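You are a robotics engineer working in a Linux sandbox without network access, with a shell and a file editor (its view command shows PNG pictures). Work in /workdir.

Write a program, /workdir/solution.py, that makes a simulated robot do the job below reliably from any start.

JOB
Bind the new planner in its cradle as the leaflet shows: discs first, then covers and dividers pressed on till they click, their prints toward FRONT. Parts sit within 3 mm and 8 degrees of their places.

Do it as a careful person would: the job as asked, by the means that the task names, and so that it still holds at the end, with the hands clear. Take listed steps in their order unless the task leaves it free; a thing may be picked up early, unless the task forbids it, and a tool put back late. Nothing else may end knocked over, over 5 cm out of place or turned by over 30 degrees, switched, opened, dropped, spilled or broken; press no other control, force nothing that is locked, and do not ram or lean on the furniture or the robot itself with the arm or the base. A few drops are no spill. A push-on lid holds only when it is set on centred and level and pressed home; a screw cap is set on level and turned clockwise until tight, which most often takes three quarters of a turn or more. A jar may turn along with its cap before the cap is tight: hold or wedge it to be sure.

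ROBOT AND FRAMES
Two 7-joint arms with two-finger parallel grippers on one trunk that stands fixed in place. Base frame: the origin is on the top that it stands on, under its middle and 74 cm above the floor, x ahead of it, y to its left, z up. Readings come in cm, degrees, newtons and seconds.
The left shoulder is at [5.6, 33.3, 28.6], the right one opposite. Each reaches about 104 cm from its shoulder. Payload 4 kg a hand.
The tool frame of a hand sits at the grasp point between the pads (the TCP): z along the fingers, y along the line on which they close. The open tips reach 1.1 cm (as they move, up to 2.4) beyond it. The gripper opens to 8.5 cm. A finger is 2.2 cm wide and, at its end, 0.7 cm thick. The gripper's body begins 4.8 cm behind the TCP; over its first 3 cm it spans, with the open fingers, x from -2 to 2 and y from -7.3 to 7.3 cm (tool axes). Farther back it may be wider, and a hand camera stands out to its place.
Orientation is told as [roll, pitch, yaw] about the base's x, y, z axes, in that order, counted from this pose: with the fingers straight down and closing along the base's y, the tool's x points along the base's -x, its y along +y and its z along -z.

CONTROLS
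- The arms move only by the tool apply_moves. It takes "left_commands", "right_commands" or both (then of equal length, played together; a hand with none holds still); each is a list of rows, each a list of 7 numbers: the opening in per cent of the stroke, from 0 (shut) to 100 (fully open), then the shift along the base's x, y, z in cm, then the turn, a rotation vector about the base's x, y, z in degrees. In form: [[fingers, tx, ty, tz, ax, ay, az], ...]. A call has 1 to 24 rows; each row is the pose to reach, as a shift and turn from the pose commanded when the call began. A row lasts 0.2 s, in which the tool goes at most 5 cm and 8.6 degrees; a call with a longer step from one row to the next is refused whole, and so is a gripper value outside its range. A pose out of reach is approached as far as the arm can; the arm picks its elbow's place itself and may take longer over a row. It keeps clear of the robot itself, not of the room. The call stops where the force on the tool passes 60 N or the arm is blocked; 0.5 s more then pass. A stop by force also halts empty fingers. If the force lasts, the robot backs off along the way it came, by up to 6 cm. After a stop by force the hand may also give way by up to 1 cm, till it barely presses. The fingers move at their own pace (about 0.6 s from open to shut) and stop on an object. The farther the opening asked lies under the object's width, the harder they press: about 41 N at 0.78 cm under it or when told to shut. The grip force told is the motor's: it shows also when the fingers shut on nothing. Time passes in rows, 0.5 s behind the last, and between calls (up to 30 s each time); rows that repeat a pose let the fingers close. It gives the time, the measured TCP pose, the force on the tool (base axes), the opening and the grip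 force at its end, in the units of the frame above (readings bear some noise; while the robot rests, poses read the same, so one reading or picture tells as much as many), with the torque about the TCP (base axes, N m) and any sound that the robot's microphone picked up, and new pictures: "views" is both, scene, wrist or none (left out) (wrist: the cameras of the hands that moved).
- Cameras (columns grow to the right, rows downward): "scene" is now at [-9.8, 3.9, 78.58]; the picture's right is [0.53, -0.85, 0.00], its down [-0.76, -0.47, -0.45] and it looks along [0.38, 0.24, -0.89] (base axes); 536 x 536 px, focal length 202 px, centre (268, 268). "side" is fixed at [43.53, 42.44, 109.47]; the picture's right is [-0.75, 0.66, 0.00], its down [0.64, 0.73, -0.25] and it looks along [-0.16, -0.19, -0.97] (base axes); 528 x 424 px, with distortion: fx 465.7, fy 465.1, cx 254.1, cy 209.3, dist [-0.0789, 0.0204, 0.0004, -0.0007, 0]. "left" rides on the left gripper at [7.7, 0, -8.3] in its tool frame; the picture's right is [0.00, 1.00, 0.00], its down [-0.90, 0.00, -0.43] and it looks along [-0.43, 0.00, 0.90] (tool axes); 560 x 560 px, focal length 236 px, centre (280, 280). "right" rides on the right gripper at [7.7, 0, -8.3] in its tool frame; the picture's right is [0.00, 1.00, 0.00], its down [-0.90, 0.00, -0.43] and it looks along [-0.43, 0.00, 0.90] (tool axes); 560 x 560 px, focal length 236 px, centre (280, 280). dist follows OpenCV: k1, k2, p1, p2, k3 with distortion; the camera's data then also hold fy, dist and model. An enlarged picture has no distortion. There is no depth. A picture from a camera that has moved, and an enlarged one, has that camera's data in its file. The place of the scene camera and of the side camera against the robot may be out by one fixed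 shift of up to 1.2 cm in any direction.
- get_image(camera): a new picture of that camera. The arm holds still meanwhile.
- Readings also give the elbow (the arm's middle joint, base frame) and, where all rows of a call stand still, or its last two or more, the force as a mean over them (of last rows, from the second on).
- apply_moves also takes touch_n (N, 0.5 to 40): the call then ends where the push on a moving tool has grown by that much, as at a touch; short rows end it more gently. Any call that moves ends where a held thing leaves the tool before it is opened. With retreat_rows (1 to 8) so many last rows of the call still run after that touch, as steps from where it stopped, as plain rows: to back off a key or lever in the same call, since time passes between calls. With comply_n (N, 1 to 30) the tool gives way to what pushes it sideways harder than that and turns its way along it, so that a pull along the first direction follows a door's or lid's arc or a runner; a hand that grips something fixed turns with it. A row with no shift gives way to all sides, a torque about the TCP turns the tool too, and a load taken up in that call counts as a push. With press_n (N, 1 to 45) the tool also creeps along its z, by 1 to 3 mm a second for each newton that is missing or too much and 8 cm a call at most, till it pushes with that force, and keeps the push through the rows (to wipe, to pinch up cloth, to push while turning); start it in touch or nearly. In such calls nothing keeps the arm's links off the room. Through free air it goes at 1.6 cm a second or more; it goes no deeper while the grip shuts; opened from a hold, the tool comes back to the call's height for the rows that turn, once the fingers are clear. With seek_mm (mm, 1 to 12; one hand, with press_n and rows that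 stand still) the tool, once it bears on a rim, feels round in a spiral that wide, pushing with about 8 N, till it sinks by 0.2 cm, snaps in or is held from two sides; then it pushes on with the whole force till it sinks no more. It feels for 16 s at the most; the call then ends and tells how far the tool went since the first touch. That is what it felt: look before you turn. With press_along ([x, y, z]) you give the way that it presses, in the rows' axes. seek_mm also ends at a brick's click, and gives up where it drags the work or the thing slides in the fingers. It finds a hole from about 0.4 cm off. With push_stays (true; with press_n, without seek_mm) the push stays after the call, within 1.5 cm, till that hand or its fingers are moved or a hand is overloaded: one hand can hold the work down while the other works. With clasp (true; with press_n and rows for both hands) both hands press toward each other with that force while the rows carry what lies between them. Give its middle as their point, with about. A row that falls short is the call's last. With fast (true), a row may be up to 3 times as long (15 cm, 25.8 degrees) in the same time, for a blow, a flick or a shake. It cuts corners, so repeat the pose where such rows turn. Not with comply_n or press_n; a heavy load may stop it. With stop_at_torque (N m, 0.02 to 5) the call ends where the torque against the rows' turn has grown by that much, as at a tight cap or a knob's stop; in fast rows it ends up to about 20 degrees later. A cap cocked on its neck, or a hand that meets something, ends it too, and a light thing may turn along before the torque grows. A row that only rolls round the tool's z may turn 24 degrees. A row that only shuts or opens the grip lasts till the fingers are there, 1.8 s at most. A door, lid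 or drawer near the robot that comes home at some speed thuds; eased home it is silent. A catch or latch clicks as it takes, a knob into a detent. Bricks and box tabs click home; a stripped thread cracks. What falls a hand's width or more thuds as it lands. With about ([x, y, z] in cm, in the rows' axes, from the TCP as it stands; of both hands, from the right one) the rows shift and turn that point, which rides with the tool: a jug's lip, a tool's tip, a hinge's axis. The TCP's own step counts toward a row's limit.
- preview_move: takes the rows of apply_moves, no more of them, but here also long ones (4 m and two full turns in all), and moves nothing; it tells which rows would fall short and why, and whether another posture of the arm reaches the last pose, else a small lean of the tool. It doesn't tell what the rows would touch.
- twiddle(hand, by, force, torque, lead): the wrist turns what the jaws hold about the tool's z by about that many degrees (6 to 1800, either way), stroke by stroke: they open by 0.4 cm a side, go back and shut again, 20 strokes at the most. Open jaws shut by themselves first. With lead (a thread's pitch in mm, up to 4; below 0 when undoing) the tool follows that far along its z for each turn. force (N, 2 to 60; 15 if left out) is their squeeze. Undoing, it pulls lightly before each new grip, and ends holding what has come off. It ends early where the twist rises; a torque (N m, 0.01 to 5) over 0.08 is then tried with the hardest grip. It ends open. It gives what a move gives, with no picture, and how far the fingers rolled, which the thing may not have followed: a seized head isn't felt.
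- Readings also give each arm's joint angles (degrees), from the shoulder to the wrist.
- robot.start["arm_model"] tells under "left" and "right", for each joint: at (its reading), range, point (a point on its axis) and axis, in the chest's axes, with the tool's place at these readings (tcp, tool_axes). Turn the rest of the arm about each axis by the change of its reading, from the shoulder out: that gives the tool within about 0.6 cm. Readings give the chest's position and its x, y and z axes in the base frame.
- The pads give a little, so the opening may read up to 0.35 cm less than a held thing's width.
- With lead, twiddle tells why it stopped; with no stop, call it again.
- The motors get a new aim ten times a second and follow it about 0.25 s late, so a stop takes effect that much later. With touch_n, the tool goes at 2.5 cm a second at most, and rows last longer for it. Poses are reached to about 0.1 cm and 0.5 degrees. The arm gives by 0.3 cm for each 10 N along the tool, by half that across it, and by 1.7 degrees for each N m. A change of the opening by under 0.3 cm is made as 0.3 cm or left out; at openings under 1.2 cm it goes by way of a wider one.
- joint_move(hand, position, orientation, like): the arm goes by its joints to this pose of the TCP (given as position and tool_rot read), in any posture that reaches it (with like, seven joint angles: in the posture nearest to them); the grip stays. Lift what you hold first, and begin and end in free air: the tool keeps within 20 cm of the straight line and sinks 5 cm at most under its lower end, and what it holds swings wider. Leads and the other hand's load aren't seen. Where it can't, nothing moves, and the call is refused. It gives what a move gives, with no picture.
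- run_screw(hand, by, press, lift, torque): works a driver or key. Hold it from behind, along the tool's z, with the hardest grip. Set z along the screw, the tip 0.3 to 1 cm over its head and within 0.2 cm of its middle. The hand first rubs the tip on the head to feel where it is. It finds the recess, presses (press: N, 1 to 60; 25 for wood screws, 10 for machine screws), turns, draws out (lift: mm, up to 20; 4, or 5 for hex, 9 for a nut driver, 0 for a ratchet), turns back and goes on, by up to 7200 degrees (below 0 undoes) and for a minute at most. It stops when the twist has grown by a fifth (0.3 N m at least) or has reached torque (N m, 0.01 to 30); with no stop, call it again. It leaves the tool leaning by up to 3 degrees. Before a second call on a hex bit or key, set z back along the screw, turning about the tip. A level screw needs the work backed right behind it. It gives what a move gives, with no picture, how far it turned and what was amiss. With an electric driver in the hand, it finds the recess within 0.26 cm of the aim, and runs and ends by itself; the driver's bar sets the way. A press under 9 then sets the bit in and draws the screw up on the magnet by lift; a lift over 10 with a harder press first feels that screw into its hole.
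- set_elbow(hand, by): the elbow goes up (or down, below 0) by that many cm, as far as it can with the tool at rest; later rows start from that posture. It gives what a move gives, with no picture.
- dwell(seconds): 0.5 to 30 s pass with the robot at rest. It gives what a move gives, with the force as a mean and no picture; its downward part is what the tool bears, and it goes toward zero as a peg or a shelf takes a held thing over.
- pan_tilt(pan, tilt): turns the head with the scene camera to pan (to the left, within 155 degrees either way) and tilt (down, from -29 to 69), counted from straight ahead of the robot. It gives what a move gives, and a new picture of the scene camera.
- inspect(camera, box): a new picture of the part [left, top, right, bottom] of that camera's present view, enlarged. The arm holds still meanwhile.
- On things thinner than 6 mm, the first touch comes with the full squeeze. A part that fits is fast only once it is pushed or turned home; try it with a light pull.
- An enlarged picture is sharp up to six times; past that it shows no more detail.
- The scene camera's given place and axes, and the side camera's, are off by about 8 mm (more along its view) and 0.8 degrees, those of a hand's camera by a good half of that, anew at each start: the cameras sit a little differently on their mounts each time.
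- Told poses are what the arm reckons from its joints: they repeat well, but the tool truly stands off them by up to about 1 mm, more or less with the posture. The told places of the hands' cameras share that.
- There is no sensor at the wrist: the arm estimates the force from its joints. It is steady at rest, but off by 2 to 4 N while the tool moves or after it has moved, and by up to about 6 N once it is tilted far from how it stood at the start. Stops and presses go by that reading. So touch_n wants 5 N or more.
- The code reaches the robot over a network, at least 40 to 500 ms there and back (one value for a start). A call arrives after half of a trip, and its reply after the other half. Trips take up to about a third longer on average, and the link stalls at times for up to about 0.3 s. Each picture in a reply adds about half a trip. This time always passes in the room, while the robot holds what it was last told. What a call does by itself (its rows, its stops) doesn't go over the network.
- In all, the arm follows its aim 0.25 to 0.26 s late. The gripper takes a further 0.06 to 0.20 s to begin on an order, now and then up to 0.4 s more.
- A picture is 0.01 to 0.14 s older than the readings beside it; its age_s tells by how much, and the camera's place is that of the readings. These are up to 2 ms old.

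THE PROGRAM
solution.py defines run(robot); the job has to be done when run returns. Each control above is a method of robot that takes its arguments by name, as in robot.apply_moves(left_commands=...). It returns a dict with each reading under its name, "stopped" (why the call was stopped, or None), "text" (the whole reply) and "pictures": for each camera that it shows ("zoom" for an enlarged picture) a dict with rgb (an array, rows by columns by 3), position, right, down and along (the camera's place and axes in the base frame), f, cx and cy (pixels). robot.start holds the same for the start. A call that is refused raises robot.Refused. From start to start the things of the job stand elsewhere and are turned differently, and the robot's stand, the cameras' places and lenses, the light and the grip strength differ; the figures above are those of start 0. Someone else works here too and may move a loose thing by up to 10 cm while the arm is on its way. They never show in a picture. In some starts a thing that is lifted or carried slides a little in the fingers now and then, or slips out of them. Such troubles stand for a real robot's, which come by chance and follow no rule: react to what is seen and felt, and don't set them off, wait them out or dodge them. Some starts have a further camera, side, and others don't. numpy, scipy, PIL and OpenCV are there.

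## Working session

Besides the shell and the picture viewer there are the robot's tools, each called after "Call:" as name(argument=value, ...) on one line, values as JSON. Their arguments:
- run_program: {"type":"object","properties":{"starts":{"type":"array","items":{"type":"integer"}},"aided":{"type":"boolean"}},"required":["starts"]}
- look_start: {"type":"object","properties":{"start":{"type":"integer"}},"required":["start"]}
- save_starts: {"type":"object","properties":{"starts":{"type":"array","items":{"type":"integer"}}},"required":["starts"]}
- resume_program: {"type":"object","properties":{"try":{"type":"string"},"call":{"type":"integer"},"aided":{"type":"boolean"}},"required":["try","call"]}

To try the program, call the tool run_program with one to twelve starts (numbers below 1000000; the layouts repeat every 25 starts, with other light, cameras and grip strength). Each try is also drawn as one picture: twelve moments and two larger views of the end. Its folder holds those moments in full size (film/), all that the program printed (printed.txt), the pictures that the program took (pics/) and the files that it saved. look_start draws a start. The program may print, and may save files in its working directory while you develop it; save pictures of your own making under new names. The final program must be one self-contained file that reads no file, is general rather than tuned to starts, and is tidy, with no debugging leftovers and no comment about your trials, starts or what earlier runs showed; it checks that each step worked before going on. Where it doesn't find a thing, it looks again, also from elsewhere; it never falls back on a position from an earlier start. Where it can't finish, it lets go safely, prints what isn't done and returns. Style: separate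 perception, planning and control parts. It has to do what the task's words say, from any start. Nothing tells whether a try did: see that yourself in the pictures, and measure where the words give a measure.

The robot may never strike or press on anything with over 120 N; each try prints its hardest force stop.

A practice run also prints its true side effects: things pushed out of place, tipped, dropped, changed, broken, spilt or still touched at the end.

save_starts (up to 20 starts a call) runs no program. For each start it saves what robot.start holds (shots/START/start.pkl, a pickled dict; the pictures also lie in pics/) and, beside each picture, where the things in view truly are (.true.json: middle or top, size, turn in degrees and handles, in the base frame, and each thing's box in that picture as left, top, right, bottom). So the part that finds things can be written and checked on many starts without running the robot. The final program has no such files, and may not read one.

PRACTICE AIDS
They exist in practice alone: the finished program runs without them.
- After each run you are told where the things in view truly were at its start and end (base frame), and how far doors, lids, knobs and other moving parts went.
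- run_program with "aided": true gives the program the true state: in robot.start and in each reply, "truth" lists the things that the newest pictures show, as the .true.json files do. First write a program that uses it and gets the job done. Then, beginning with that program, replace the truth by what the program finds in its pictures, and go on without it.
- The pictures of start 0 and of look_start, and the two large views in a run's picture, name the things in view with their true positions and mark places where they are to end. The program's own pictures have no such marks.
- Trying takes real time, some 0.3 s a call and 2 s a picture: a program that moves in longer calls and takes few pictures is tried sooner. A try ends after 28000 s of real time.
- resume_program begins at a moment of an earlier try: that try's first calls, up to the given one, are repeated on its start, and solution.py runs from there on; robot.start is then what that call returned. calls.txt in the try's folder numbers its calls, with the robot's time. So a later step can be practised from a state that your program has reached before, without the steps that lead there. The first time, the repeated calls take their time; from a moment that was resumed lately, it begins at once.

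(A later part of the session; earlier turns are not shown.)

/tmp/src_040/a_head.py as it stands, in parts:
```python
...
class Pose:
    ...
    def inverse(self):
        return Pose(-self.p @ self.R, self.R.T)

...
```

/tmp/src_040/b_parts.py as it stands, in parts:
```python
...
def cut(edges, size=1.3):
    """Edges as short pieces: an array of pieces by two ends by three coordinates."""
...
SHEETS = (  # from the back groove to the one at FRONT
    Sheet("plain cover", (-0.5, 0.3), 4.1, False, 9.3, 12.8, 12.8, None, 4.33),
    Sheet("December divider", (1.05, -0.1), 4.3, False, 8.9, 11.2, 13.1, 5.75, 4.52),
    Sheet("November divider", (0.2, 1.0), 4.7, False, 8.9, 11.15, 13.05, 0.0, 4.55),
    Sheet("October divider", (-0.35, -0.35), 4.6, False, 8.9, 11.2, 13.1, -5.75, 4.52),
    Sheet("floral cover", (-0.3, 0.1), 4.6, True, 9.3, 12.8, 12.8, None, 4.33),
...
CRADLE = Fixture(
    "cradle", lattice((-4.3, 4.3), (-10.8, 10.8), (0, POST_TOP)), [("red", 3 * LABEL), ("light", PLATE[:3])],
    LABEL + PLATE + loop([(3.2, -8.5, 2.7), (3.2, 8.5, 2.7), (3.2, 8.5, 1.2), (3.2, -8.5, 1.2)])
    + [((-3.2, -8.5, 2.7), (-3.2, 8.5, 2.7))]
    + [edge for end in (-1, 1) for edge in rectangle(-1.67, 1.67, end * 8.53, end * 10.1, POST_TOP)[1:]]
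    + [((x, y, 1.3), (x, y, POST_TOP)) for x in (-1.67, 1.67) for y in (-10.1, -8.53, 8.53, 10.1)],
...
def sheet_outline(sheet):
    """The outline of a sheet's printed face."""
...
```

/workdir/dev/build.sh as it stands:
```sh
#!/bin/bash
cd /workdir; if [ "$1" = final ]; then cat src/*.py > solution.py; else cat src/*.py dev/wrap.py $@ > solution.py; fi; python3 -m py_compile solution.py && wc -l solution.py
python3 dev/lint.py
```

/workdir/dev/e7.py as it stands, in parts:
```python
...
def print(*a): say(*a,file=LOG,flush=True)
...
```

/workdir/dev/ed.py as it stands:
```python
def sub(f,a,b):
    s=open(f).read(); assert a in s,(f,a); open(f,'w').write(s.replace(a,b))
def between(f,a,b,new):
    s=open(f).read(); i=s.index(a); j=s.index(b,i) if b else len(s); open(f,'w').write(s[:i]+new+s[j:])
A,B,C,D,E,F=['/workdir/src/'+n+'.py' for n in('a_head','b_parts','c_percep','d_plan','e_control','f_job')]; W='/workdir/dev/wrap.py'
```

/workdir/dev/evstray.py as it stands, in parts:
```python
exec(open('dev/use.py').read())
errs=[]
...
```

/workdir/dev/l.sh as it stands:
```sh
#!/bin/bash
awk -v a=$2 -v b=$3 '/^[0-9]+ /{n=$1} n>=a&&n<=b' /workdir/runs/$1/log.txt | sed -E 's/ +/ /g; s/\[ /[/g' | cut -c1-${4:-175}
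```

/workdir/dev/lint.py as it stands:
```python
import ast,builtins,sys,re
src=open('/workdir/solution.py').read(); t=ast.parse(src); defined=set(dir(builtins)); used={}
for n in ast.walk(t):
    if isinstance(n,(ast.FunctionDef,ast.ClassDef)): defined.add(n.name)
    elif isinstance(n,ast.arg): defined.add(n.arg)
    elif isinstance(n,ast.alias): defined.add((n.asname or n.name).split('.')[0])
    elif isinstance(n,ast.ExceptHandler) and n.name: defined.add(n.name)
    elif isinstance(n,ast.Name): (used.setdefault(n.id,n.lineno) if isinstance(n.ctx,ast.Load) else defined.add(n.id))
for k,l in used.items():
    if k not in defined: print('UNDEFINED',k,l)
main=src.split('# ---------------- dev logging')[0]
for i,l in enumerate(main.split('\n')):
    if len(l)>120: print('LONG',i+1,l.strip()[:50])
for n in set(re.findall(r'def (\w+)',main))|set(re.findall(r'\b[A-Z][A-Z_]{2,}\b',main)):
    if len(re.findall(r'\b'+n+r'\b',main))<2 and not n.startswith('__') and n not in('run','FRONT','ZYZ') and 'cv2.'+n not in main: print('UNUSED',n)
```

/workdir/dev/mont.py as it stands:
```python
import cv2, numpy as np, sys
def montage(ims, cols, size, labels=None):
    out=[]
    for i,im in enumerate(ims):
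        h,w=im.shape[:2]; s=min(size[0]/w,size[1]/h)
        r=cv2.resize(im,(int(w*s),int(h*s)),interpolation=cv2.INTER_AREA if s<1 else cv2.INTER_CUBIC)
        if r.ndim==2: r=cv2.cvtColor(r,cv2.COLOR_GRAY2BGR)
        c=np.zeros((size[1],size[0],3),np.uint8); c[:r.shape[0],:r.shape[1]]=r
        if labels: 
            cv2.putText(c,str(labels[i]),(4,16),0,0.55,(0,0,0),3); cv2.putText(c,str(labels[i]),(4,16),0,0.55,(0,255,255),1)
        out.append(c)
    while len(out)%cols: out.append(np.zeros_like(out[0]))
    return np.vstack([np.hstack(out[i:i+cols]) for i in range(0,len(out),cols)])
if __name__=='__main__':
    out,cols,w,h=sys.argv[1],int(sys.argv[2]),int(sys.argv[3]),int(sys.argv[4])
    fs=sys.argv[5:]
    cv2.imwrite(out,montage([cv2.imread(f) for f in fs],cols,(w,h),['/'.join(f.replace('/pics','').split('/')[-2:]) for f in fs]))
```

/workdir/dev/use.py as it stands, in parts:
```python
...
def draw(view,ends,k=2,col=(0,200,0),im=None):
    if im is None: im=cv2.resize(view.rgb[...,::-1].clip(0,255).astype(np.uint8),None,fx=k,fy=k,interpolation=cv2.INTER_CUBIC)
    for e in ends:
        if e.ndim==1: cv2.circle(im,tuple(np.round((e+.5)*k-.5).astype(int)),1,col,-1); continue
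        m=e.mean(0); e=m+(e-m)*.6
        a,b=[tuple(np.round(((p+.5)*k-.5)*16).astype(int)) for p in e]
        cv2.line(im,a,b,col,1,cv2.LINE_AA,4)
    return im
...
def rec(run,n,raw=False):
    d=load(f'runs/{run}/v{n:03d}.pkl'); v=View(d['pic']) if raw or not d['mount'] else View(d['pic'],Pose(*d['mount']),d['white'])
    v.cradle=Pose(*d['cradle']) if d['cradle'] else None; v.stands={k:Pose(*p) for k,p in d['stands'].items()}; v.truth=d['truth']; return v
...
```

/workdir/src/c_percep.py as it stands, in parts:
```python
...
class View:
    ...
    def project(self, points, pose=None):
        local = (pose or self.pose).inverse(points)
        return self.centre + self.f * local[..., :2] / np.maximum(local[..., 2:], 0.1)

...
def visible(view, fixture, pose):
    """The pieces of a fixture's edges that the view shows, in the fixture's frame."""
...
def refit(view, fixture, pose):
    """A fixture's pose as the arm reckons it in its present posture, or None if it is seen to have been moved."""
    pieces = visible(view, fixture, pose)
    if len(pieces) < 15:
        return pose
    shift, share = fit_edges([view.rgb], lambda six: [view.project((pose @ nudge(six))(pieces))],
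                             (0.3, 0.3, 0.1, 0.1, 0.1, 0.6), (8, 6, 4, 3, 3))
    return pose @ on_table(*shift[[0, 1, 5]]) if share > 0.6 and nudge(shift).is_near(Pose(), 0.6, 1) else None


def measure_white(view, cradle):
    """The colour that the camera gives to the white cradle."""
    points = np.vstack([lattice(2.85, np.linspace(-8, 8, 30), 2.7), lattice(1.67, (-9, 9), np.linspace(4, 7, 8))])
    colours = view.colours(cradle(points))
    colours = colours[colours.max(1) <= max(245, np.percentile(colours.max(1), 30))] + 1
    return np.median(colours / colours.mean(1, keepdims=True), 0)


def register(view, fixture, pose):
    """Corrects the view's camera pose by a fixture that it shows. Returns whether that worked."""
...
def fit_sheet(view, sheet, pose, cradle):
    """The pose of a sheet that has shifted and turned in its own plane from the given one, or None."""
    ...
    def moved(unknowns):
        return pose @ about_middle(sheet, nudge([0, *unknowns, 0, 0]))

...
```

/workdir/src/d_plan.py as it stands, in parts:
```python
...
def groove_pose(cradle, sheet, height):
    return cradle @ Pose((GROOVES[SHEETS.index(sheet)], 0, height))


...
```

```bash
cd /workdir; grep -n "too little" src/*.py; cat > /tmp/e.py <<'E'
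exec(open('/workdir/dev/ed.py').read())
sub(C,'''    """A fixture's pose as the arm reckons it in its present posture, or None if it has been moved."""
    pieces = visible(view, fixture, pose)
''','''    """A fixture's pose as the arm reckons it in its present posture, or None if it is seen to have been moved."""
    pieces = visible(view, fixture, pose)
    if len(pieces) < 15:
        return pose
''')
E
python3 /tmp/e.py; cat dev/x7.py; grep -h "refit" runs/025*/log.txt | sed -E "s/.*\('([a-z ]+)', ([0-9]+).*/\1 \2/" | sort -k1,1 | awk '{n=$NF; k=$1; if(!(k in m)||n<m[k]) m[k]=n} END{for(k in m) print k,m[k]}'; dev/build.sh
```

```text
src/d_plan.py:188:    """How much room the hand has at these poses; below zero if too little."""

# practice only: every sheet is let go once on its way; no discs, no pressing
_ts=Job.take_sheet; _DN=set()
def _take(s,sheet):
    if sheet in _DN or SHEETS.index(sheet) not in WHICH: return _ts(s,sheet)
    _DN.add(sheet); drop(s,sheet,int(s.rng.integers(*ROWS)))
Job.take_sheet=_take
_gr=Job.get_ready
def _g(s): s.rng=_mkrng(s); _gr(s)
Job.get_ready=_g
SEED=0; ROWS=(7,11); WHICH=(0,1,2,3,4)
cradle 36
disc 30
cover 12
1676 solution.py
```

Call:
run_program(starts=[125,126,127,128,129,130,131,132], aided=true)

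```text
start 125: the program ran to its end; ended at 708 s after 363 calls; force stops 0; side effects: none; picture: runs/044_start125/film.png
truly, at the start (base frame, cm): binding cradle middle [18.0, 23.0, 3.6], turned 90.0 degrees; gold binding disc middle [25.3, -1.1, 3.0], turned -178.0 degrees; red binding disc middle [25.8, -14.6, 3.0], turned -178.0 degrees; gold binding disc middle [17.4, -3.6, 3.0], turned -178.0 degrees; red binding disc middle [17.5, -8.1, 3.0], turned -178.0 degrees; gold binding disc middle [25.6, -10.1, 3.0], turned -178.0 degrees; red binding disc middle [25.4, -5.6, 3.0], turned -178.0 degrees; gold binding disc middle [17.7, -12.6, 3.0], turned -178.0 degrees; plain cover middle [25.3, 52.7, 7.2], turned 73.0 degrees; december divider middle [17.3, 55.1, 7.4], turned 73.0 degrees; november divider middle [29.0, 51.6, 7.3], turned 73.0 degrees; october divider middle [12.9, 56.4, 7.4], turned 73.0 degrees; floral cover middle [21.3, 53.9, 7.2], turned 73.0 degrees; disc board middle [21.4, -8.0, 1.0], turned 92.0 degrees; cover rack middle [21.1, 54.0, 1.7], turned 73.0 degrees
truly, at the end (base frame, cm): binding cradle middle [18.0, 23.0, 3.6], turned 90.0 degrees; gold binding disc middle [17.9, 15.4, 3.4], turned 0.0 degrees; red binding disc middle [18.1, 23.0, 3.4], turned 180.0 degrees; gold binding disc middle [18.2, 20.5, 3.4], turned 180.0 degrees; red binding disc middle [18.0, 28.1, 3.4], turned 180.0 degrees; gold binding disc middle [18.2, 30.6, 3.4], turned 0.0 degrees; red binding disc middle [18.2, 17.9, 3.4], turned -180.0 degrees; gold binding disc middle [18.1, 25.5, 3.4], turned -180.0 degrees; plain cover middle [16.8, 23.0, 10.7], turned 90.0 degrees; december divider middle [17.4, 23.0, 11.1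], turned 90.0 degrees; november divider middle [18.0, 23.0, 11.1], turned 90.0 degrees; october divider middle [18.6, 23.0, 11.1], turned 90.0 degrees; floral cover middle [19.2, 23.0, 10.7], turned 90.0 degrees

start 126: the program ran to its end; ended at 735 s after 467 calls; force stops 0; side effects: none; picture: runs/044_start126/film.png
truly, at the start (base frame, cm): binding cradle middle [18.0, 33.0, 3.6], turned 90.0 degrees; gold binding disc middle [24.9, 9.2, 3.0], turned -171.0 degrees; red binding disc middle [26.9, -4.2, 3.0], turned -171.0 degrees; gold binding disc middle [17.3, 5.7, 3.0], turned -171.0 degrees; red binding disc middle [18.0, 1.3, 3.0], turned -171.0 degrees; gold binding disc middle [26.2, 0.3, 3.0], turned -171.0 degrees; red binding disc middle [25.6, 4.7, 3.0], turned -171.0 degrees; gold binding disc middle [18.7, -3.1, 3.0], turned -171.0 degrees; plain cover middle [25.5, 65.7, 7.2], turned 121.0 degrees; december divider middle [18.2, 61.4, 7.4], turned 121.0 degrees; november divider middle [28.8, 67.6, 7.3], turned 121.0 degrees; october divider middle [14.3, 59.1, 7.4], turned 121.0 degrees; floral cover middle [21.9, 63.5, 7.2], turned 121.0 degrees; cover rack middle [21.7, 63.4, 1.7], turned 121.0 degrees; disc board middle [21.9, 1.9, 1.0], turned 99.0 degrees
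truly, at the end (base frame, cm): binding cradle middle [18.0, 33.0, 3.6], turned 90.0 degrees; gold binding disc middle [18.2, 25.4, 3.4], turned 1.0 degrees; red binding disc middle [17.9, 38.1, 3.4], turned -180.0 degrees; gold binding disc middle [18.1, 30.4, 3.4], turned -180.0 degrees; red binding disc middle [17.9, 33.0, 3.4], turned 180.0 degrees; gold binding disc middle [17.9, 40.6, 3.4], turned 0.0 degrees; red binding disc middle [18.0, 27.9, 3.4], turned -180.0 degrees; gold binding disc middle [18.0, 35.5, 3.4], turned -180.0 degrees; plain cover middle [16.8, 33.0, 10.7], turned 90.0 degrees; december divider middle [17.4, 33.0, 11.1], turned 90.0 degrees; november divider middle [18.0, 33.0, 11.1], turned 90.0 degrees; october divider middle [18.6, 33.0, 11.1], turned 90.0 degrees; floral cover middle [19.2, 33.0, 10.8], turned 90.0 degrees
Stopped, since the floral cover lies where the fingers can't take it. Not done: floral cover.

start 127: the program ran to its end; ended at 444 s after 287 calls; force stops 0; side effects: none; picture: runs/044_start127/film.png
truly, at the start (base frame, cm): binding cradle middle [18.0, -27.0, 3.6], turned 90.0 degrees; gold binding disc middle [26.1, -51.3, 3.0], turned 180.0 degrees; red binding disc middle [26.1, -64.8, 3.0], turned 180.0 degrees; gold binding disc middle [18.1, -53.5, 3.0], turned 180.0 degrees; red binding disc middle [18.1, -58.0, 3.0], turned 180.0 degrees; gold binding disc middle [26.1, -60.3, 3.0], turned 180.0 degrees; red binding disc middle [26.1, -55.8, 3.0], turned 180.0 degrees; gold binding disc middle [18.1, -62.5, 3.0], turned 180.0 degrees; plain cover middle [26.0, 3.8, 7.2], turned 81.0 degrees; december divider middle [17.7, 5.1, 7.4], turned 81.0 degrees; november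 divider middle [29.8, 3.1, 7.3], turned 81.0 degrees; october divider middle [13.2, 5.9, 7.4], turned 81.0 degrees; floral cover middle [21.9, 4.4, 7.2], turned 81.0 degrees; disc board middle [22.0, -58.0, 1.0], turned 90.0 degrees
truly, at the end (base frame, cm): binding cradle middle [18.0, -27.0, 3.6], turned 90.0 degrees; gold binding disc middle [18.2, -34.6, 3.4], turned 0.0 degrees; red binding disc middle [18.2, -27.0, 3.4], turned -180.0 degrees; gold binding disc middle [18.0, -29.5, 3.4], turned 180.0 degrees; red binding disc middle [18.0, -21.9, 3.4], turned 180.0 degrees; gold binding disc middle [18.1, -19.3, 3.4], turned 0.0 degrees; red binding disc middle [18.1, -32.1, 3.4], turned -180.0 degrees; gold binding disc middle [18.0, -24.5, 3.4], turned -179.0 degrees; plain cover middle [16.8, -27.0, 10.7], turned 90.0 degrees; december divider middle [17.4, -27.0, 11.1], turned 90.0 degrees; november divider middle [18.0, -27.0, 11.1], turned 90.0 degrees; october divider middle [18.6, -27.0, 11.1], turned 90.0 degrees; floral cover middle [19.2, -27.0, 10.7], turned 90.0 degrees

start 128: the program ran to its end; ended at 448 s after 287 calls; force stops 0; side effects: none; picture: runs/044_start128/film.png
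truly, at the start (base frame, cm): binding cradle middle [18.0, -27.0, 3.6], turned 90.0 degrees; gold binding disc middle [26.4, -51.8, 3.0], turned 179.0 degrees; red binding disc middle [26.0, -65.3, 3.0], turned 179.0 degrees; gold binding disc middle [18.3, -53.9, 3.0], turned 179.0 degrees; red binding disc middle [18.2, -58.4, 3.0], turned 179.0 degrees; gold binding disc middle [26.1, -60.8, 3.0], turned 179.0 degrees; red binding disc middle [26.3, -56.3, 3.0], turned 179.0 degrees; gold binding disc middle [18.1, -62.9, 3.0], turned 179.0 degrees; plain cover middle [25.7, 3.0, 7.2], turned 82.0 degrees; december divider middle [17.4, 4.2, 7.4], turned 82.0 degrees; november divider middle [29.5, 2.5, 7.3], turned 82.0 degrees; october divider middle [12.9, 4.9, 7.4], turned 82.0 degrees; floral cover middle [21.6, 3.6, 7.2], turned 82.0 degrees; disc board middle [22.1, -58.5, 1.0], turned 89.0 degrees
truly, at the end (base frame, cm): binding cradle middle [18.0, -27.0, 3.6], turned 90.0 degrees; gold binding disc middle [17.9, -34.6, 3.4], turned 0.0 degrees; red binding disc middle [18.0, -27.0, 3.4], turned -180.0 degrees; gold binding disc middle [18.1, -19.4, 3.4], turned 0.0 degrees; red binding disc middle [18.0, -21.9, 3.4], turned 180.0 degrees; gold binding disc middle [18.1, -29.6, 3.4], turned -180.0 degrees; red binding disc middle [18.0, -32.1, 3.4], turned 180.0 degrees; gold binding disc middle [18.1, -24.4, 3.4], turned -180.0 degrees; plain cover middle [16.8, -27.0, 10.7], turned 90.0 degrees; december divider middle [17.4, -27.0, 11.1], turned 90.0 degrees; november divider middle [18.0, -27.0, 11.1], turned 90.0 degrees; october divider middle [18.6, -27.0, 11.1], turned 90.0 degrees; floral cover middle [19.2, -27.0, 10.7], turned 90.0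 degrees

start 129: the program ran to its end; ended at 482 s after 287 calls; force stops 0; side effects: none; picture: runs/044_start129/film.png
truly, at the start (base frame, cm): binding cradle middle [18.0, -27.0, 3.6], turned 90.0 degrees; gold binding disc middle [25.4, -51.0, 3.0], turned -176.0 degrees; red binding disc middle [26.4, -64.5, 3.0], turned -176.0 degrees; gold binding disc middle [17.6, -53.9, 3.0], turned -176.0 degrees; red binding disc middle [17.9, -58.3, 3.0], turned -176.0 degrees; gold binding disc middle [26.1, -60.0, 3.0], turned -176.0 degrees; red binding disc middle [25.7, -55.5, 3.0], turned -176.0 degrees; gold binding disc middle [18.3, -62.8, 3.0], turned -176.0 degrees; plain cover middle [26.5, 3.8, 7.2], turned 96.0 degrees; december divider middle [18.2, 2.9, 7.4], turned 96.0 degrees; november divider middle [30.4, 4.3, 7.3], turned 96.0 degrees; october divider middle [13.7, 2.4, 7.4], turned 96.0 degrees; floral cover middle [22.4, 3.4, 7.2], turned 96.0 degrees; disc board middle [21.8, -58.0, 1.0], turned 94.0 degrees; cover rack middle [22.2, 3.4, 1.7], turned 96.0 degrees
truly, at the end (base frame, cm): binding cradle middle [18.0, -27.0, 3.6], turned 90.0 degrees; gold binding disc middle [17.9, -34.6, 3.4], turned 0.0 degrees; red binding disc middle [17.9, -21.9, 3.4], turned 0.0 degrees; gold binding disc middle [18.1, -29.5, 3.4], turned 179.0 degrees; red binding disc middle [18.1, -27.0, 3.4], turned -180.0 degrees; gold binding disc middle [17.9, -19.4, 3.4], turned 0.0 degrees; red binding disc middle [18.2, -32.1, 3.4], turned -180.0 degrees; gold binding disc middle [18.1, -24.5, 3.4], turned 180.0 degrees; plain cover middle [16.8, -27.0, 10.7], turned 90.0 degrees; december divider middle [17.4, -27.0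, 11.1], turned 90.0 degrees; november divider middle [18.0, -27.0, 11.1], turned 90.0 degrees; october divider middle [18.6, -27.0, 11.1], turned 90.0 degrees; floral cover middle [19.2, -27.0, 10.7], turned 90.0 degrees

start 130: the program ran to its end; ended at 491 s after 287 calls; force stops 0; side effects: none; picture: runs/044_start130/film.png
truly, at the start (base frame, cm): binding cradle middle [18.0, 33.0, 3.6], turned 90.0 degrees; gold binding disc middle [25.3, 9.3, 3.0], turned -176.0 degrees; red binding disc middle [26.2, -4.2, 3.0], turned -176.0 degrees; gold binding disc middle [17.4, 6.5, 3.0], turned -176.0 degrees; red binding disc middle [17.8, 2.0, 3.0], turned -176.0 degrees; gold binding disc middle [25.9, 0.3, 3.0], turned -176.0 degrees; red binding disc middle [25.6, 4.8, 3.0], turned -176.0 degrees; gold binding disc middle [18.1, -2.5, 3.0], turned -176.0 degrees; plain cover middle [27.0, 61.0, 7.2], turned 76.0 degrees; december divider middle [18.9, 63.0, 7.4], turned 76.0 degrees; november divider middle [30.8, 60.1, 7.3], turned 76.0 degrees; october divider middle [14.5, 64.1, 7.4], turned 76.0 degrees; floral cover middle [23.0, 62.0, 7.2], turned 76.0 degrees; cover rack middle [22.8, 62.1, 1.7], turned 76.0 degrees; disc board middle [21.7, 2.3, 1.0], turned 94.0 degrees
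truly, at the end (base frame, cm): binding cradle middle [18.0, 33.0, 3.6], turned 90.0 degrees; gold binding disc middle [17.8, 25.4, 3.4], turned 0.0 degrees; red binding disc middle [18.1, 38.1, 3.4], turned 180.0 degrees; gold binding disc middle [18.0, 30.4, 3.4], turned 180.0 degrees; red binding disc middle [18.0, 33.0, 3.4], turned 180.0 degrees; gold binding disc middle [18.0, 40.6, 3.4], turned 0.0 degrees; red binding disc middle [17.8, 27.9, 3.4], turned 0.0 degrees; gold binding disc middle [18.0, 35.5, 3.4], turned 180.0 degrees; plain cover middle [16.8, 33.0, 10.7], turned 90.0 degrees; december divider middle [17.4, 33.0, 11.1], turned 90.0 degrees; november divider middle [18.0, 33.0, 11.1], turned 90.0 degrees; october divider middle [18.6, 33.0, 11.1], turned 90.0 degrees; floral cover middle [19.2, 33.0, 10.7], turned 90.0 degrees

start 131: the program ran to its end; ended at 475 s after 287 calls; force stops 0; side effects: none; picture: runs/044_start131/film.png
truly, at the start (base frame, cm): binding cradle middle [18.0, -32.0, 3.6], turned 90.0 degrees; gold binding disc middle [26.3, -56.9, 3.0], turned 179.0 degrees; red binding disc middle [26.1, -70.4, 3.0], turned 179.0 degrees; gold binding disc middle [18.3, -59.0, 3.0], turned 179.0 degrees; red binding disc middle [18.2, -63.5, 3.0], turned 179.0 degrees; gold binding disc middle [26.2, -65.9, 3.0], turned 179.0 degrees; red binding disc middle [26.2, -61.4, 3.0], turned 179.0 degrees; gold binding disc middle [18.1, -68.0, 3.0], turned 179.0 degrees; plain cover middle [26.1, 0.5, 7.2], turned 92.0 degrees; december divider middle [17.7, 0.2, 7.4], turned 92.0 degrees; november divider middle [29.9, 0.6, 7.3], turned 92.0 degrees; october divider middle [13.1, 0.0, 7.4], turned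 92.0 degrees; floral cover middle [21.9, 0.3, 7.2], turned 92.0 degrees; disc board middle [22.1, -63.6, 1.0], turned 89.0 degrees; cover rack middle [21.7, 0.3, 1.7], turned 92.0 degrees
truly, at the end (base frame, cm): binding cradle middle [18.0, -32.0, 3.6], turned 90.0 degrees; gold binding disc middle [18.0, -39.6, 3.4], turned 0.0 degrees; red binding disc middle [18.1, -32.0, 3.4], turned -180.0 degrees; gold binding disc middle [18.1, -24.4, 3.4], turned 0.0 degrees; red binding disc middle [17.9, -26.9, 3.4], turned 179.0 degrees; gold binding disc middle [18.1, -34.6, 3.4], turned -180.0 degrees; red binding disc middle [17.9, -37.1, 3.4], turned -180.0 degrees; gold binding disc middle [18.0, -29.5, 3.4], turned 180.0 degrees; plain cover middle [16.8, -32.0, 10.7], turned 90.0 degrees; december divider middle [17.4, -32.0, 11.1], turned 90.0 degrees; november divider middle [18.0, -32.0, 11.1], turned 90.0 degrees; october divider middle [18.6, -32.0, 11.1], turned 90.0 degrees; floral cover middle [19.2, -32.0, 10.7], turned 90.0 degrees

start 132: the program ran to its end; ended at 526 s after 287 calls; force stops 0; side effects: none; picture: runs/044_start132/film.png
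truly, at the start (base frame, cm): binding cradle middle [18.0, -27.0, 3.6], turned 90.0 degrees; gold binding disc middle [25.3, -49.2, 3.0], turned -169.0 degrees; red binding disc middle [27.9, -62.5, 3.0], turned -169.0 degrees; gold binding disc middle [17.9, -53.0, 3.0], turned -169.0 degrees; red binding disc middle [18.8, -57.4, 3.0], turned -169.0 degrees; gold binding disc middle [27.0, -58.1, 3.0], turned -169.0 degrees; red binding disc middle [26.2, -53.7, 3.0], turned -169.0 degrees; gold binding disc middle [19.6, -61.8, 3.0], turned -169.0 degrees; plain cover middle [25.5, -1.0, 7.2], turned 73.0 degrees; december divider middle [17.5, 1.4, 7.4], turned 73.0 degrees; november divider middle [29.2, -2.2, 7.3], turned 73.0 degrees; october divider middle [13.1, 2.7, 7.4], turned 73.0 degrees; floral cover middle [21.5, 0.2, 7.2], turned 73.0 degrees; disc board middle [22.6, -56.6, 1.0], turned 101.0 degrees
truly, at the end (base frame, cm): binding cradle middle [18.0, -27.0, 3.6], turned 90.0 degrees; gold binding disc middle [18.0, -34.6, 3.4], turned 0.0 degrees; red binding disc middle [18.0, -22.0, 3.4], turned 180.0 degrees; gold binding disc middle [18.1, -29.5, 3.4], turned -180.0 degrees; red binding disc middle [18.1, -27.0, 3.4], turned -180.0 degrees; gold binding disc middle [18.0, -19.4, 3.4], turned 0.0 degrees; red binding disc middle [18.1, -32.1, 3.4], turned -180.0 degrees; gold binding disc middle [18.1, -24.5, 3.4], turned 180.0 degrees; plain cover middle [16.8, -27.0, 10.7], turned 90.0 degrees; december divider middle [17.4, -27.0, 11.1], turned 90.0 degrees; november divider middle [18.0, -27.0, 11.1], turned 90.0 degrees; october divider middle [18.6, -27.0, 11.1], turned 90.0 degrees; floral cover middle [19.2, -27.0, 10.7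], turned 90.0 degrees
```

```bash
cd /workdir; sed -i 's/    if len(pieces) < 15:/    if len(pieces) < 8:/' src/c_percep.py; dev/r.sh 044 | cut -c1-400; n=$(grep -n "find_sheet" runs/044_start126/log.txt | head -1 | cut -d: -f1); sed -n "$((n-42)),${n}p" runs/044_start126/log.txt | sed -E 's/ +/ /g' | cut -c1-200
```

```text
== 044_start125 SNAP SNAP SNAP SNAP [298 !!Mishap the floral cover doesn't go into its grooves] 331:(22,54,7.2 nz-0.1) pinch0 SNAP END 707.7
== 044_start126 [156 !!Mishap it slipped out of the fingers] 184:None 200:None 216:None 228:None [236 !!Mishap it slipped out of the fingers] 264:None 280:None 296:None 308:None SNAP SNAP SNAP SNAP 463:(19,33,10.8 nz0.0) [463 !!Trouble the floral cover lies where the fingers can't take it] END 734.9
== 044_start127 SNAP SNAP SNAP SNAP SNAP END 443.8
== 044_start128 SNAP SNAP SNAP SNAP SNAP END 448.3
== 044_start129 SNAP SNAP SNAP SNAP SNAP END 481.8
== 044_start130 SNAP SNAP SNAP SNAP SNAP END 490.6
== 044_start131 SNAP SNAP SNAP SNAP SNAP END 475.4
== 044_start132 SNAP SNAP SNAP SNAP SNAP END 525.5
139 set_disc l 204.6 [20.81, 35.47, 13.6] [0.1, -30.0, 179.8] F [-1.9, -0.5, -2.6] gap 1.29 q [-50 38 -65 128 27 68 -36]
140 measure l 205.6 [23.9, 32.98, 13.57] [0.1, -30.2, 179.8] F [-1.0, -2.0, -0.8] gap 1.29 q [-43 41 -64 123 26 70 -39]
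141 measure l 206.4 [23.84, 33.01, 12.99] [0.1, -30.2, 179.8] F [-0.3, -1.6, -0.1] gap 1.29 q [-43 42 -63 124 27 69 -40]
142 inspect left measure 
 * fit_fixture <[17.98 32.94 0. ] [0. 0. 0.14]> 0.91 
 * read_discs (gold red gold red gold red gold) 
143 bind_sheets l 209.0 [25.95, 33.04, 33.99] [-0.3, 0.4, -179.8] F [-2.1, -2.0, -1.9] gap 1.29 q [-100 29 -132 112 21 88 -37]
144 bind_sheets J r 212.6 [42.47, -11.33, 26.46] [-0.3, -55.0, 145.6] F [-2.7, -0.7, -0.2] gap 8.51 q [ 7 45 -1 72 -34 106 -38]
145 make_room r 213.4 [42.44, -11.36, 26.55] [0.5, -54.9, 144.4] F [-3.0, -0.7, -0.3] gap 8.51 q [ 7 45 0 72 -35 106 -39]
146 guesses J l 220.1 [30.03, 33.01, 40.03] [0.1, -0.1, 179.9] F [0.8, -3.5, -2.7] gap 1.29 q [ -3 -10 -2 98 0 92 1]
147 guesses l 221.9 [30.03, 33.01, 40.01] [0.1, -0.1, 179.9] F [0.7, -3.5, -2.7] gap 8.49 q [ -3 -10 -2 98 0 92 1]
148 get_image left guesses 
 * search_table (<[22.2 63.32 0. ] [ 0. 0. 28.]> 0.51) 
149 measure l 225.1 [29.13, 67.11, 39.98] [0.3, -9.9, -152.2] F [0.6, -3.4, 1.8] gap 8.49 q [-33 22 33 66 -6 104 36]
150 measure l 226.1 [29.27, 67.18, 36.03] [-0.3, -10.2, -152.2] F [-0.5, -1.3, 0.9] gap 8.49 q [-32 22 32 73 -5 97 35]
151 inspect left measure 
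 * fit_fixture <[21.74 63.3 0. ] [ 0. 0. 30.74]> 0.95 
 * read_berths {'plain cover': 4.2, 'December divider': -4.2, 'November divider': 8.4, 'October divider': -8.4, 'floral cover': 0.0} 
152 take_sheet l 229.8 [28.05, 60.76, 18.13] [-0.3, 11.9, -59.1] F [-2.2, -0.4, 0.2] gap 3.4 q [ -2 18 50 119 -3 46 -69]
153 inspect left check 
 * refit <[21.65 63.25 0. ] [ 0. 0. 30.8]> 0.94 ('cover rack', 34, array([-0.1 , 0. , -0.09, -0. , 0. , 0.06]))
154 take l 232.3 [27.98, 60.74, 14.14] [0.1, 12.3, -59.2] F [0.8, -0.3, -0.6] gap 3.4 q [ -6 23 46 123 -8 37 -66]
155 take l 233.7 [27.99, 60.74, 14.15] [0.2, 12.3, -59.2] F [1.0, -0.2, -0.5] gap 0.23 q [ -6 23 46 123 -8 37 -66]
156 take_sheet l 235.2 [27.98, 60.72, 32.86] [0.2, 11.8, -59.4] F [-0.1, -1.6, -1.7] gap 0.0 q [ 7 4 53 101 8 73 -77] STOP row 6 (left hand): the held thing left the tool; 
 !! Mishap it slipped out of the fingers ['take_sheet', 'move', 'drive']
157 make_room r 236.1 [42.44, -11.37, 26.55] [0.5, -54.9, 144.4] F [-2.9, -0.9, -0.4] gap 8.51 q [ 7 45 0 72 -35 106 -39]
158 release l 237.3 [28.0, 60.73, 32.83] [0.2, 11.8, -59.4] F [0.1, -1.6, -1.4] gap 1.2 q [ 7 4 53 101 8 73 -77]
159 let_go l 238.5 [28.24, 60.18, 35.83] [0.3, 11.8, -59.4] F [-1.5, 0.0, -1.9] gap 1.2 q [ 8 3 52 96 9 79 -78]
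160 watch_sheet r 240.9 [38.4, 18.62, 23.53] [-0.1, -55.1, 145.1] F [-2.9, -0.3, -0.5] gap 8.51 q [ 32 57 -6 52 -46 92 -64]
161 inspect right watch_sheet 
 * register True 0.84 
 * fit_sheet None 0.23 
162 watch_sheet r 242.4 [41.48, 18.56, 25.5] [-0.1, -55.0, 145.0] F [-2.2, -0.6, 0.2] gap 8.51 q [ 31 60 -6 41 -46 99 -69]
163 inspect right watch_sheet 
 * register True 0.86 
 * fit_sheet None 0.3 
164 watch_sheet r 244.1 [38.38, 18.72, 20.47] [-0.2, -54.8, 145.2] F [-2.4, -2.9, -3.6] gap 8.51 q [ 32 59 -6 54 -46 90 -62]
165 inspect right watch_sheet 
 * register True 0.85 
 * fit_sheet None 0.0 
166 make_room r 246.9 [42.53, -11.38, 26.48] [0.0, -54.9, 145.2] F [-2.1, 0.8, -2.9] gap 8.51 q [ 6 45 -1 72 -34 106 -39]
167 park J r 250.5 [44.96, -44.59, 38.03] [0.0, 0.2, 179.9] F [-1.5, 0.3, -0.2] gap 8.51 q [-14 12 3 79 -1 89 18]
168 find_sheet l 252.1 [28.22, 60.18, 35.79] [0.2, 11.8, -59.4] F [-1.2, -0.2, -1.5] gap 8.51 q [ 8 3 52 96 9 79 -78]
```

```bash
cd /workdir; dev/l.sh 044_start126 430 449 170 | grep -v "make_room\|register"; echo; dev/l.sh 044_start125 267 298 190 | grep -v "register\|inspect\|name_sheet\|refit"
```

```text
430 inspect left check 
 * refit <[17.89 32.96 0. ] [0. 0. 0.27]> 0.89 ('cradle', 73, array([0. , 0.04, -0.02, -0. , 0.02, -0.01]))
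431 insert_sheet l 674.5 [19.12, 29.7, 23.46] [-0.1, 5.9, -90.2] F [1.4, -3.5, -2.5] gap 0.23 q [-26 -23 -31 135 -7 66 -90]
432 inspect left check 
 * refit <[17.87 32.96 0. ] [0. 0. 0.26]> 0.82 ('cradle', 48, array([-0.02, 0. , -0.01, 0. , 0.01, -0.01]))
433 watch_sheet r 677.1 [38.36, 18.74, 23.5] [0.1, -55.0, 145.0] F [-1.2, -0.8, -1.4] gap 8.51 q [30 58 -14 52 -40 90 -67]
434 inspect right watch_sheet 
 * fit_sheet <[19.16 32.4 9.47] [-3.39 0.11 -0.1 ]> 0.97 REL <[1.29 -0.56 9.47] [-3.39 0.11 -0.36]> MOVED <[0. -0.49 -0.31] [-3.3 0. 0. ]>
 * name_sheet floral cover ([-0.31 0.05] 0.32)
435 insert_sheet l 680.9 [19.12, 29.48, 20.07] [0.0, 9.1, -89.7] F [-0.4, -1.8, 1.5] gap 0.23 q [-30 -19 -43 139 -5 58 -99] STOP row 11 (left hand): the force on the tool
436 inspect right watch_sheet 
 * fit_sheet <[19.17 33.23 6.35] [0. -0.01 0.4 ]> 0.77 REL <[1.3 0.27 6.35] [0. -0.01 0.13]> MOVED <[0. 0.31 0.1 ] [0.19 0. 0. ]>
 * name_sheet floral cover ([-0.3 0.06] 0.3)
437 release l 682.9 [19.12, 29.48, 20.07] [0.0, 9.1, -89.7] F [-0.3, -0.3, -1.0] gap 1.47 q [-30 -19 -43 139 -5 58 -99]
438 insert_sheet l 684.1 [21.13, 29.54, 22.6] [-0.1, 9.1, -89.7] F [-2.1, -0.1, -0.3] gap 1.47 q [-30 -18 -41 134 -4 62 -98]
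439 inspect right watch_sheet 
 * fit_sheet <[19.15 31.96 4.79] [-0.3 -0. 0.26]> 1.0 REL <[1.27 -1. 4.79] [-0.3 0. -0. ]> MOVED <[0. -1. 0.46] [-0.3 0. -0. ]>
 * name_sheet floral cover ([-0.29 0.04] 0.28)
440 watch_sheet r 685.6 [41.4, 18.66, 25.41] [0.1, -55.0, 145.0] F [-3.2, -0.8, -0.5] gap 8.51 q [29 61 -13 41 -40 97 -71]
441 inspect right watch_sheet 
 * fit_sheet <[19.15 32.08 4.96] [0.03 0. 0.26]> 0.83 REL <[1.27 -0.88 4.96] [0.03 -0. -0. ]> MOVED <[0. -0.88 0.63] [0.03 -0. -0. ]>
 * name_sheet floral cover ([-0.27 0.04] 0.3)
442 watch_sheet r 687.4 [38.41, 18.72, 20.53] [0.1, -55.1, 145.0] F [-2.3, -1.6, 0.7] gap 8.51 q [30 60 -14 54 -40 88 -64]
443 inspect right watch_sheet 
 * fit_sheet None 0.0 
445 park J r 693.9 [44.95, -44.56, 37.98] [-0.1, -0.1, 179.9] F [0.4, 0.1, -1.2] gap 8.51 q [-18 13 -1 78 0 89 16]
446 find_sheet l 695.5 [21.13, 29.55, 22.6] [0.0, 9.1, -89.7] F [-2.2, -0.2, -0.3] gap 8.51 q [-30 -19 -41 134 -4 62 -98]
447 look_round l 696.6 [21.15, 29.52, 25.95] [0.1, 9.1, -89.8] F [-0.3, -2.5, -2.5] gap 8.51 q [-29 -22 -37 128 -4 70 -95]
448 look_round J l 702.0 [34.0, 30.08, 31.95] [0.1, -10.1, 180.0] F [-1.1, -1.2, -0.9] gap 8.51 q [3 4 -2 101 -1 85 -5]
449 get_image left look_round 

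267 insert_sheet l 521.6 [19.27, 23.0, 23.26] [0.0, 0.2, -90.1] F [0.2, 0.9, -0.4] gap 0.24 q [-44 -30 -46 132 -23 71 -80]
269 watch_sheet r 524.7 [38.49, 8.64, 23.46] [0.0, -55.1, 145.1] F [-3.2, 0.4, 1.6] gap 8.52 q [22 50 -9 68 -41 91 -54]
 * fit_sheet <[19.33 22.03 9.7 ] [-0.22 0.02 -0.08]> 0.85 REL <[1.21 -0.94 9.7 ] [-0.22 0.02 -0.02]> MOVED <[-0. -0.99 0.05] [-0.36 -0. 0. ]>
271 insert_sheet l 528.5 [19.34, 23.85, 20.8] [0.0, 0.2, -90.1] F [-0.8, -0.8, 0.9] gap 0.24 q [-46 -28 -49 137 -23 64 -79] STOP row 10 (left hand): the force on the tool changed
 * fit_sheet <[19.44 22.93 7.25] [-0.1 -0.05 -0.04]> 0.88 REL <[1.32 -0.04 7.25] [-0.1 -0.05 0.01]> MOVED <[0. 0.07 -0.01] [0.12 0. 0. ]>
273 insert_sheet l 530.8 [19.3, 23.86, 23.24] [0.0, 0.2, -90.1] F [-0.8, 0.3, -1.9] gap 0.24 q [-44 -30 -45 133 -22 71 -79]
 * fit_sheet <[19.39 23.01 9.69] [-0.14 0.01 -0.06]> 0.89 REL <[1.27 0.05 9.69] [-0.14 0.01 -0.01]> MOVED <[0. 0.03 -0.01] [-0.06 0. 0. ]>
276 insert_sheet l 535.1 [19.41, 23.78, 20.77] [0.0, 0.3, -90.1] F [-0.8, -1.0, 0.5] gap 0.24 q [-46 -28 -50 136 -23 64 -79] STOP row 9 (left hand): the force on the tool changed 
 * fit_sheet <[19.51 22.87 7.22] [0.12 -0.05 -0.04]> 0.81 REL <[1.39 -0.1 7.22] [0.12 -0.05 -0. ]> MOVED <[0. -0.05 0.01] [0.17 0. 0. ]>
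278 insert_sheet l 537.5 [19.44, 23.8, 23.24] [0.0, 0.2, -90.1] F [-0.5, 1.1, -1.0] gap 0.24 q [-44 -30 -45 133 -22 70 -79]
 * fit_sheet <[19.52 22.46 9.7 ] [0.02 -0.01 -0.07]> 0.85 REL <[1.39 -0.48 9.7 ] [0.02 -0.01 0.01]> MOVED <[0. -0.39 0. ] [0.01 0. 0. ]>
281 insert_sheet l 542.0 [19.23, 24.3, 20.74] [0.0, 0.3, -90.1] F [-0.6, -0.5, 1.8] gap 0.24 q [-46 -28 -48 137 -22 64 -78] STOP row 10 (left hand): the force on the tool changed
 * fit_sheet <[19.32 22.02 7.2 ] [0.22 -0.05 -0.04]> 0.76 REL <[1.19 -0.92 7.2 ] [0.22 -0.05 0.04]> MOVED <[0. -0.97 0. ] [0.09 0. 0. ]>
283 insert_sheet l 544.4 [19.23, 24.26, 23.24] [0.0, 0.2, -90.1] F [-1.1, -0.1, -1.6] gap 0.24 q [-44 -30 -44 133 -21 70 -78]
 * fit_sheet <[19.3 22.08 9.79] [0.17 -0.01 -0.07]> 0.8 REL <[1.19 -0.84 9.79] [0.17 -0.01 -0. ]> MOVED <[0. 0.06 0.09] [0.03 0. -0. ]>
286 insert_sheet l 549.0 [19.26, 25.16, 20.72] [-0.1, 0.2, -90.1] F [-1.1, -0.7, 1.0] gap 0.24 q [-46 -27 -46 138 -21 64 -77] STOP row 10 (left hand): the force on the tool changed
 * fit_sheet <[19.33 22.88 7.18] [0.4 0.05 -0.05]> 0.73 REL <[1.21 -0.04 7.18] [0.4 0.05 0.02]> MOVED <[-0. -0.04 -0.09] [0.25 0. 0. ]>
288 insert_sheet l 551.4 [19.28, 25.19, 23.38] [0.0, 0.2, -90.1] F [-1.0, 0.2, -1.2] gap 0.24 q [-44 -29 -41 134 -20 70 -77]
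 * fit_sheet <[19.35 23.15 9.83] [0.4 -0.03 -0.07]> 0.84 REL <[1.25 0.13 9.83] [0.4 -0.03 0.01]> MOVED <[-0. 0.21 0.01] [-0.03 0. -0. ]>
291 insert_sheet l 555.8 [19.46, 25.12, 20.72] [0.0, 0.2, -90.1] F [-1.1, -0.4, 0.8] gap 0.24 q [-46 -27 -47 137 -21 63 -78] STOP row 10 (left hand): the force on the tool changed
 * fit_sheet <[19.55 22.29 7.16] [0.52 -0.05 -0.05]> 0.75 REL <[1.45 -0.73 7.16] [0.52 -0.05 0.04]> MOVED <[0. -0.76 -0.02] [0.15 0. -0. ]>
293 insert_sheet l 558.1 [19.51, 25.11, 23.36] [-0.2, -0.2, -90.1] F [-0.5, 0.3, -0.5] gap 0.24 q [-44 -28 -42 133 -20 70 -77]
 * fit_sheet <[19.54 22.12 9.8 ] [0.12 0.2 -0.05]> 0.86 REL <[1.42 -0.8 9.8 ] [0.12 0.2 0.12]> MOVED <[0. -0.08 0.01] [0.01 0. -0. ]>
296 insert_sheet l 562.6 [19.13, 26.01, 20.75] [0.0, -0.4, -90.1] F [0.3, 0.3, 1.3] gap 0.24 q [-44 -27 -43 138 -20 63 -76] STOP row 10 (left hand): the force on the tool changed
 * fit_sheet <[19.22 23.16 7.22] [0.07 -0.05 -0.05]> 0.69 REL <[1.11 0.24 7.22] [0.07 -0.05 0.13]> MOVED <[0. 0.2 -0.02] [0.13 0. 0. ]>
298 insert_sheet l 565.0 [19.12, 25.95, 23.27] [0.1, -0.5, -90.1] F [-0.8, -0.2, -1.6] gap 0.24 q [-43 -29 -39 134 -19 70 -75]
 !! Mishap the floral cover doesn't go into its grooves ['bind_sheets', 'place_sheet', 'insert_sheet']
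```

```bash
cd /workdir; cat > dev/t8.py <<'E'
exec(open('dev/use.py').read())
ims=[]
for run,n,z in (('044_start126',439,4.4),('044_start125',270,9.7)):
    v=rec(run,n); c=v.cradle; register(v,CRADLE,c); v.rgb/=measure_white(v,c); s=SHEETS[4]
    T=[t for t in v.truth if 'floral' in t['name']]; print(T)
    e=groove_pose(c,s,z); p=fit_sheet(v,s,e,c); print((c.inverse@p).p)
    im=draw(v,v.project(p(cut(sheet_outline(s)))),1.6); ims.append(draw(v,v.project(e(cut(sheet_outline(s)))),1.6,(0,0,255),im))
cv2.imwrite('/tmp/a.png',np.hstack(ims))
E
python3 dev/t8.py
```

```text
[{'name': 'floral cover', 'centre': [19.2, 33.0, 10.8], 'size': [18.6, 0.2, 12.8], 'yaw': 90.0, 'tilt': 0, 'foot_top_z': [4.4, 17.2]}]
[ 1.27 -1.    4.79]
[{'name': 'floral cover', 'centre': [19.2, 23.1, 16.0], 'size': [18.6, 0.2, 12.8], 'yaw': 90.0, 'tilt': 0, 'foot_top_z': [9.6, 22.4]}]
[1.27 0.01 9.72]
```

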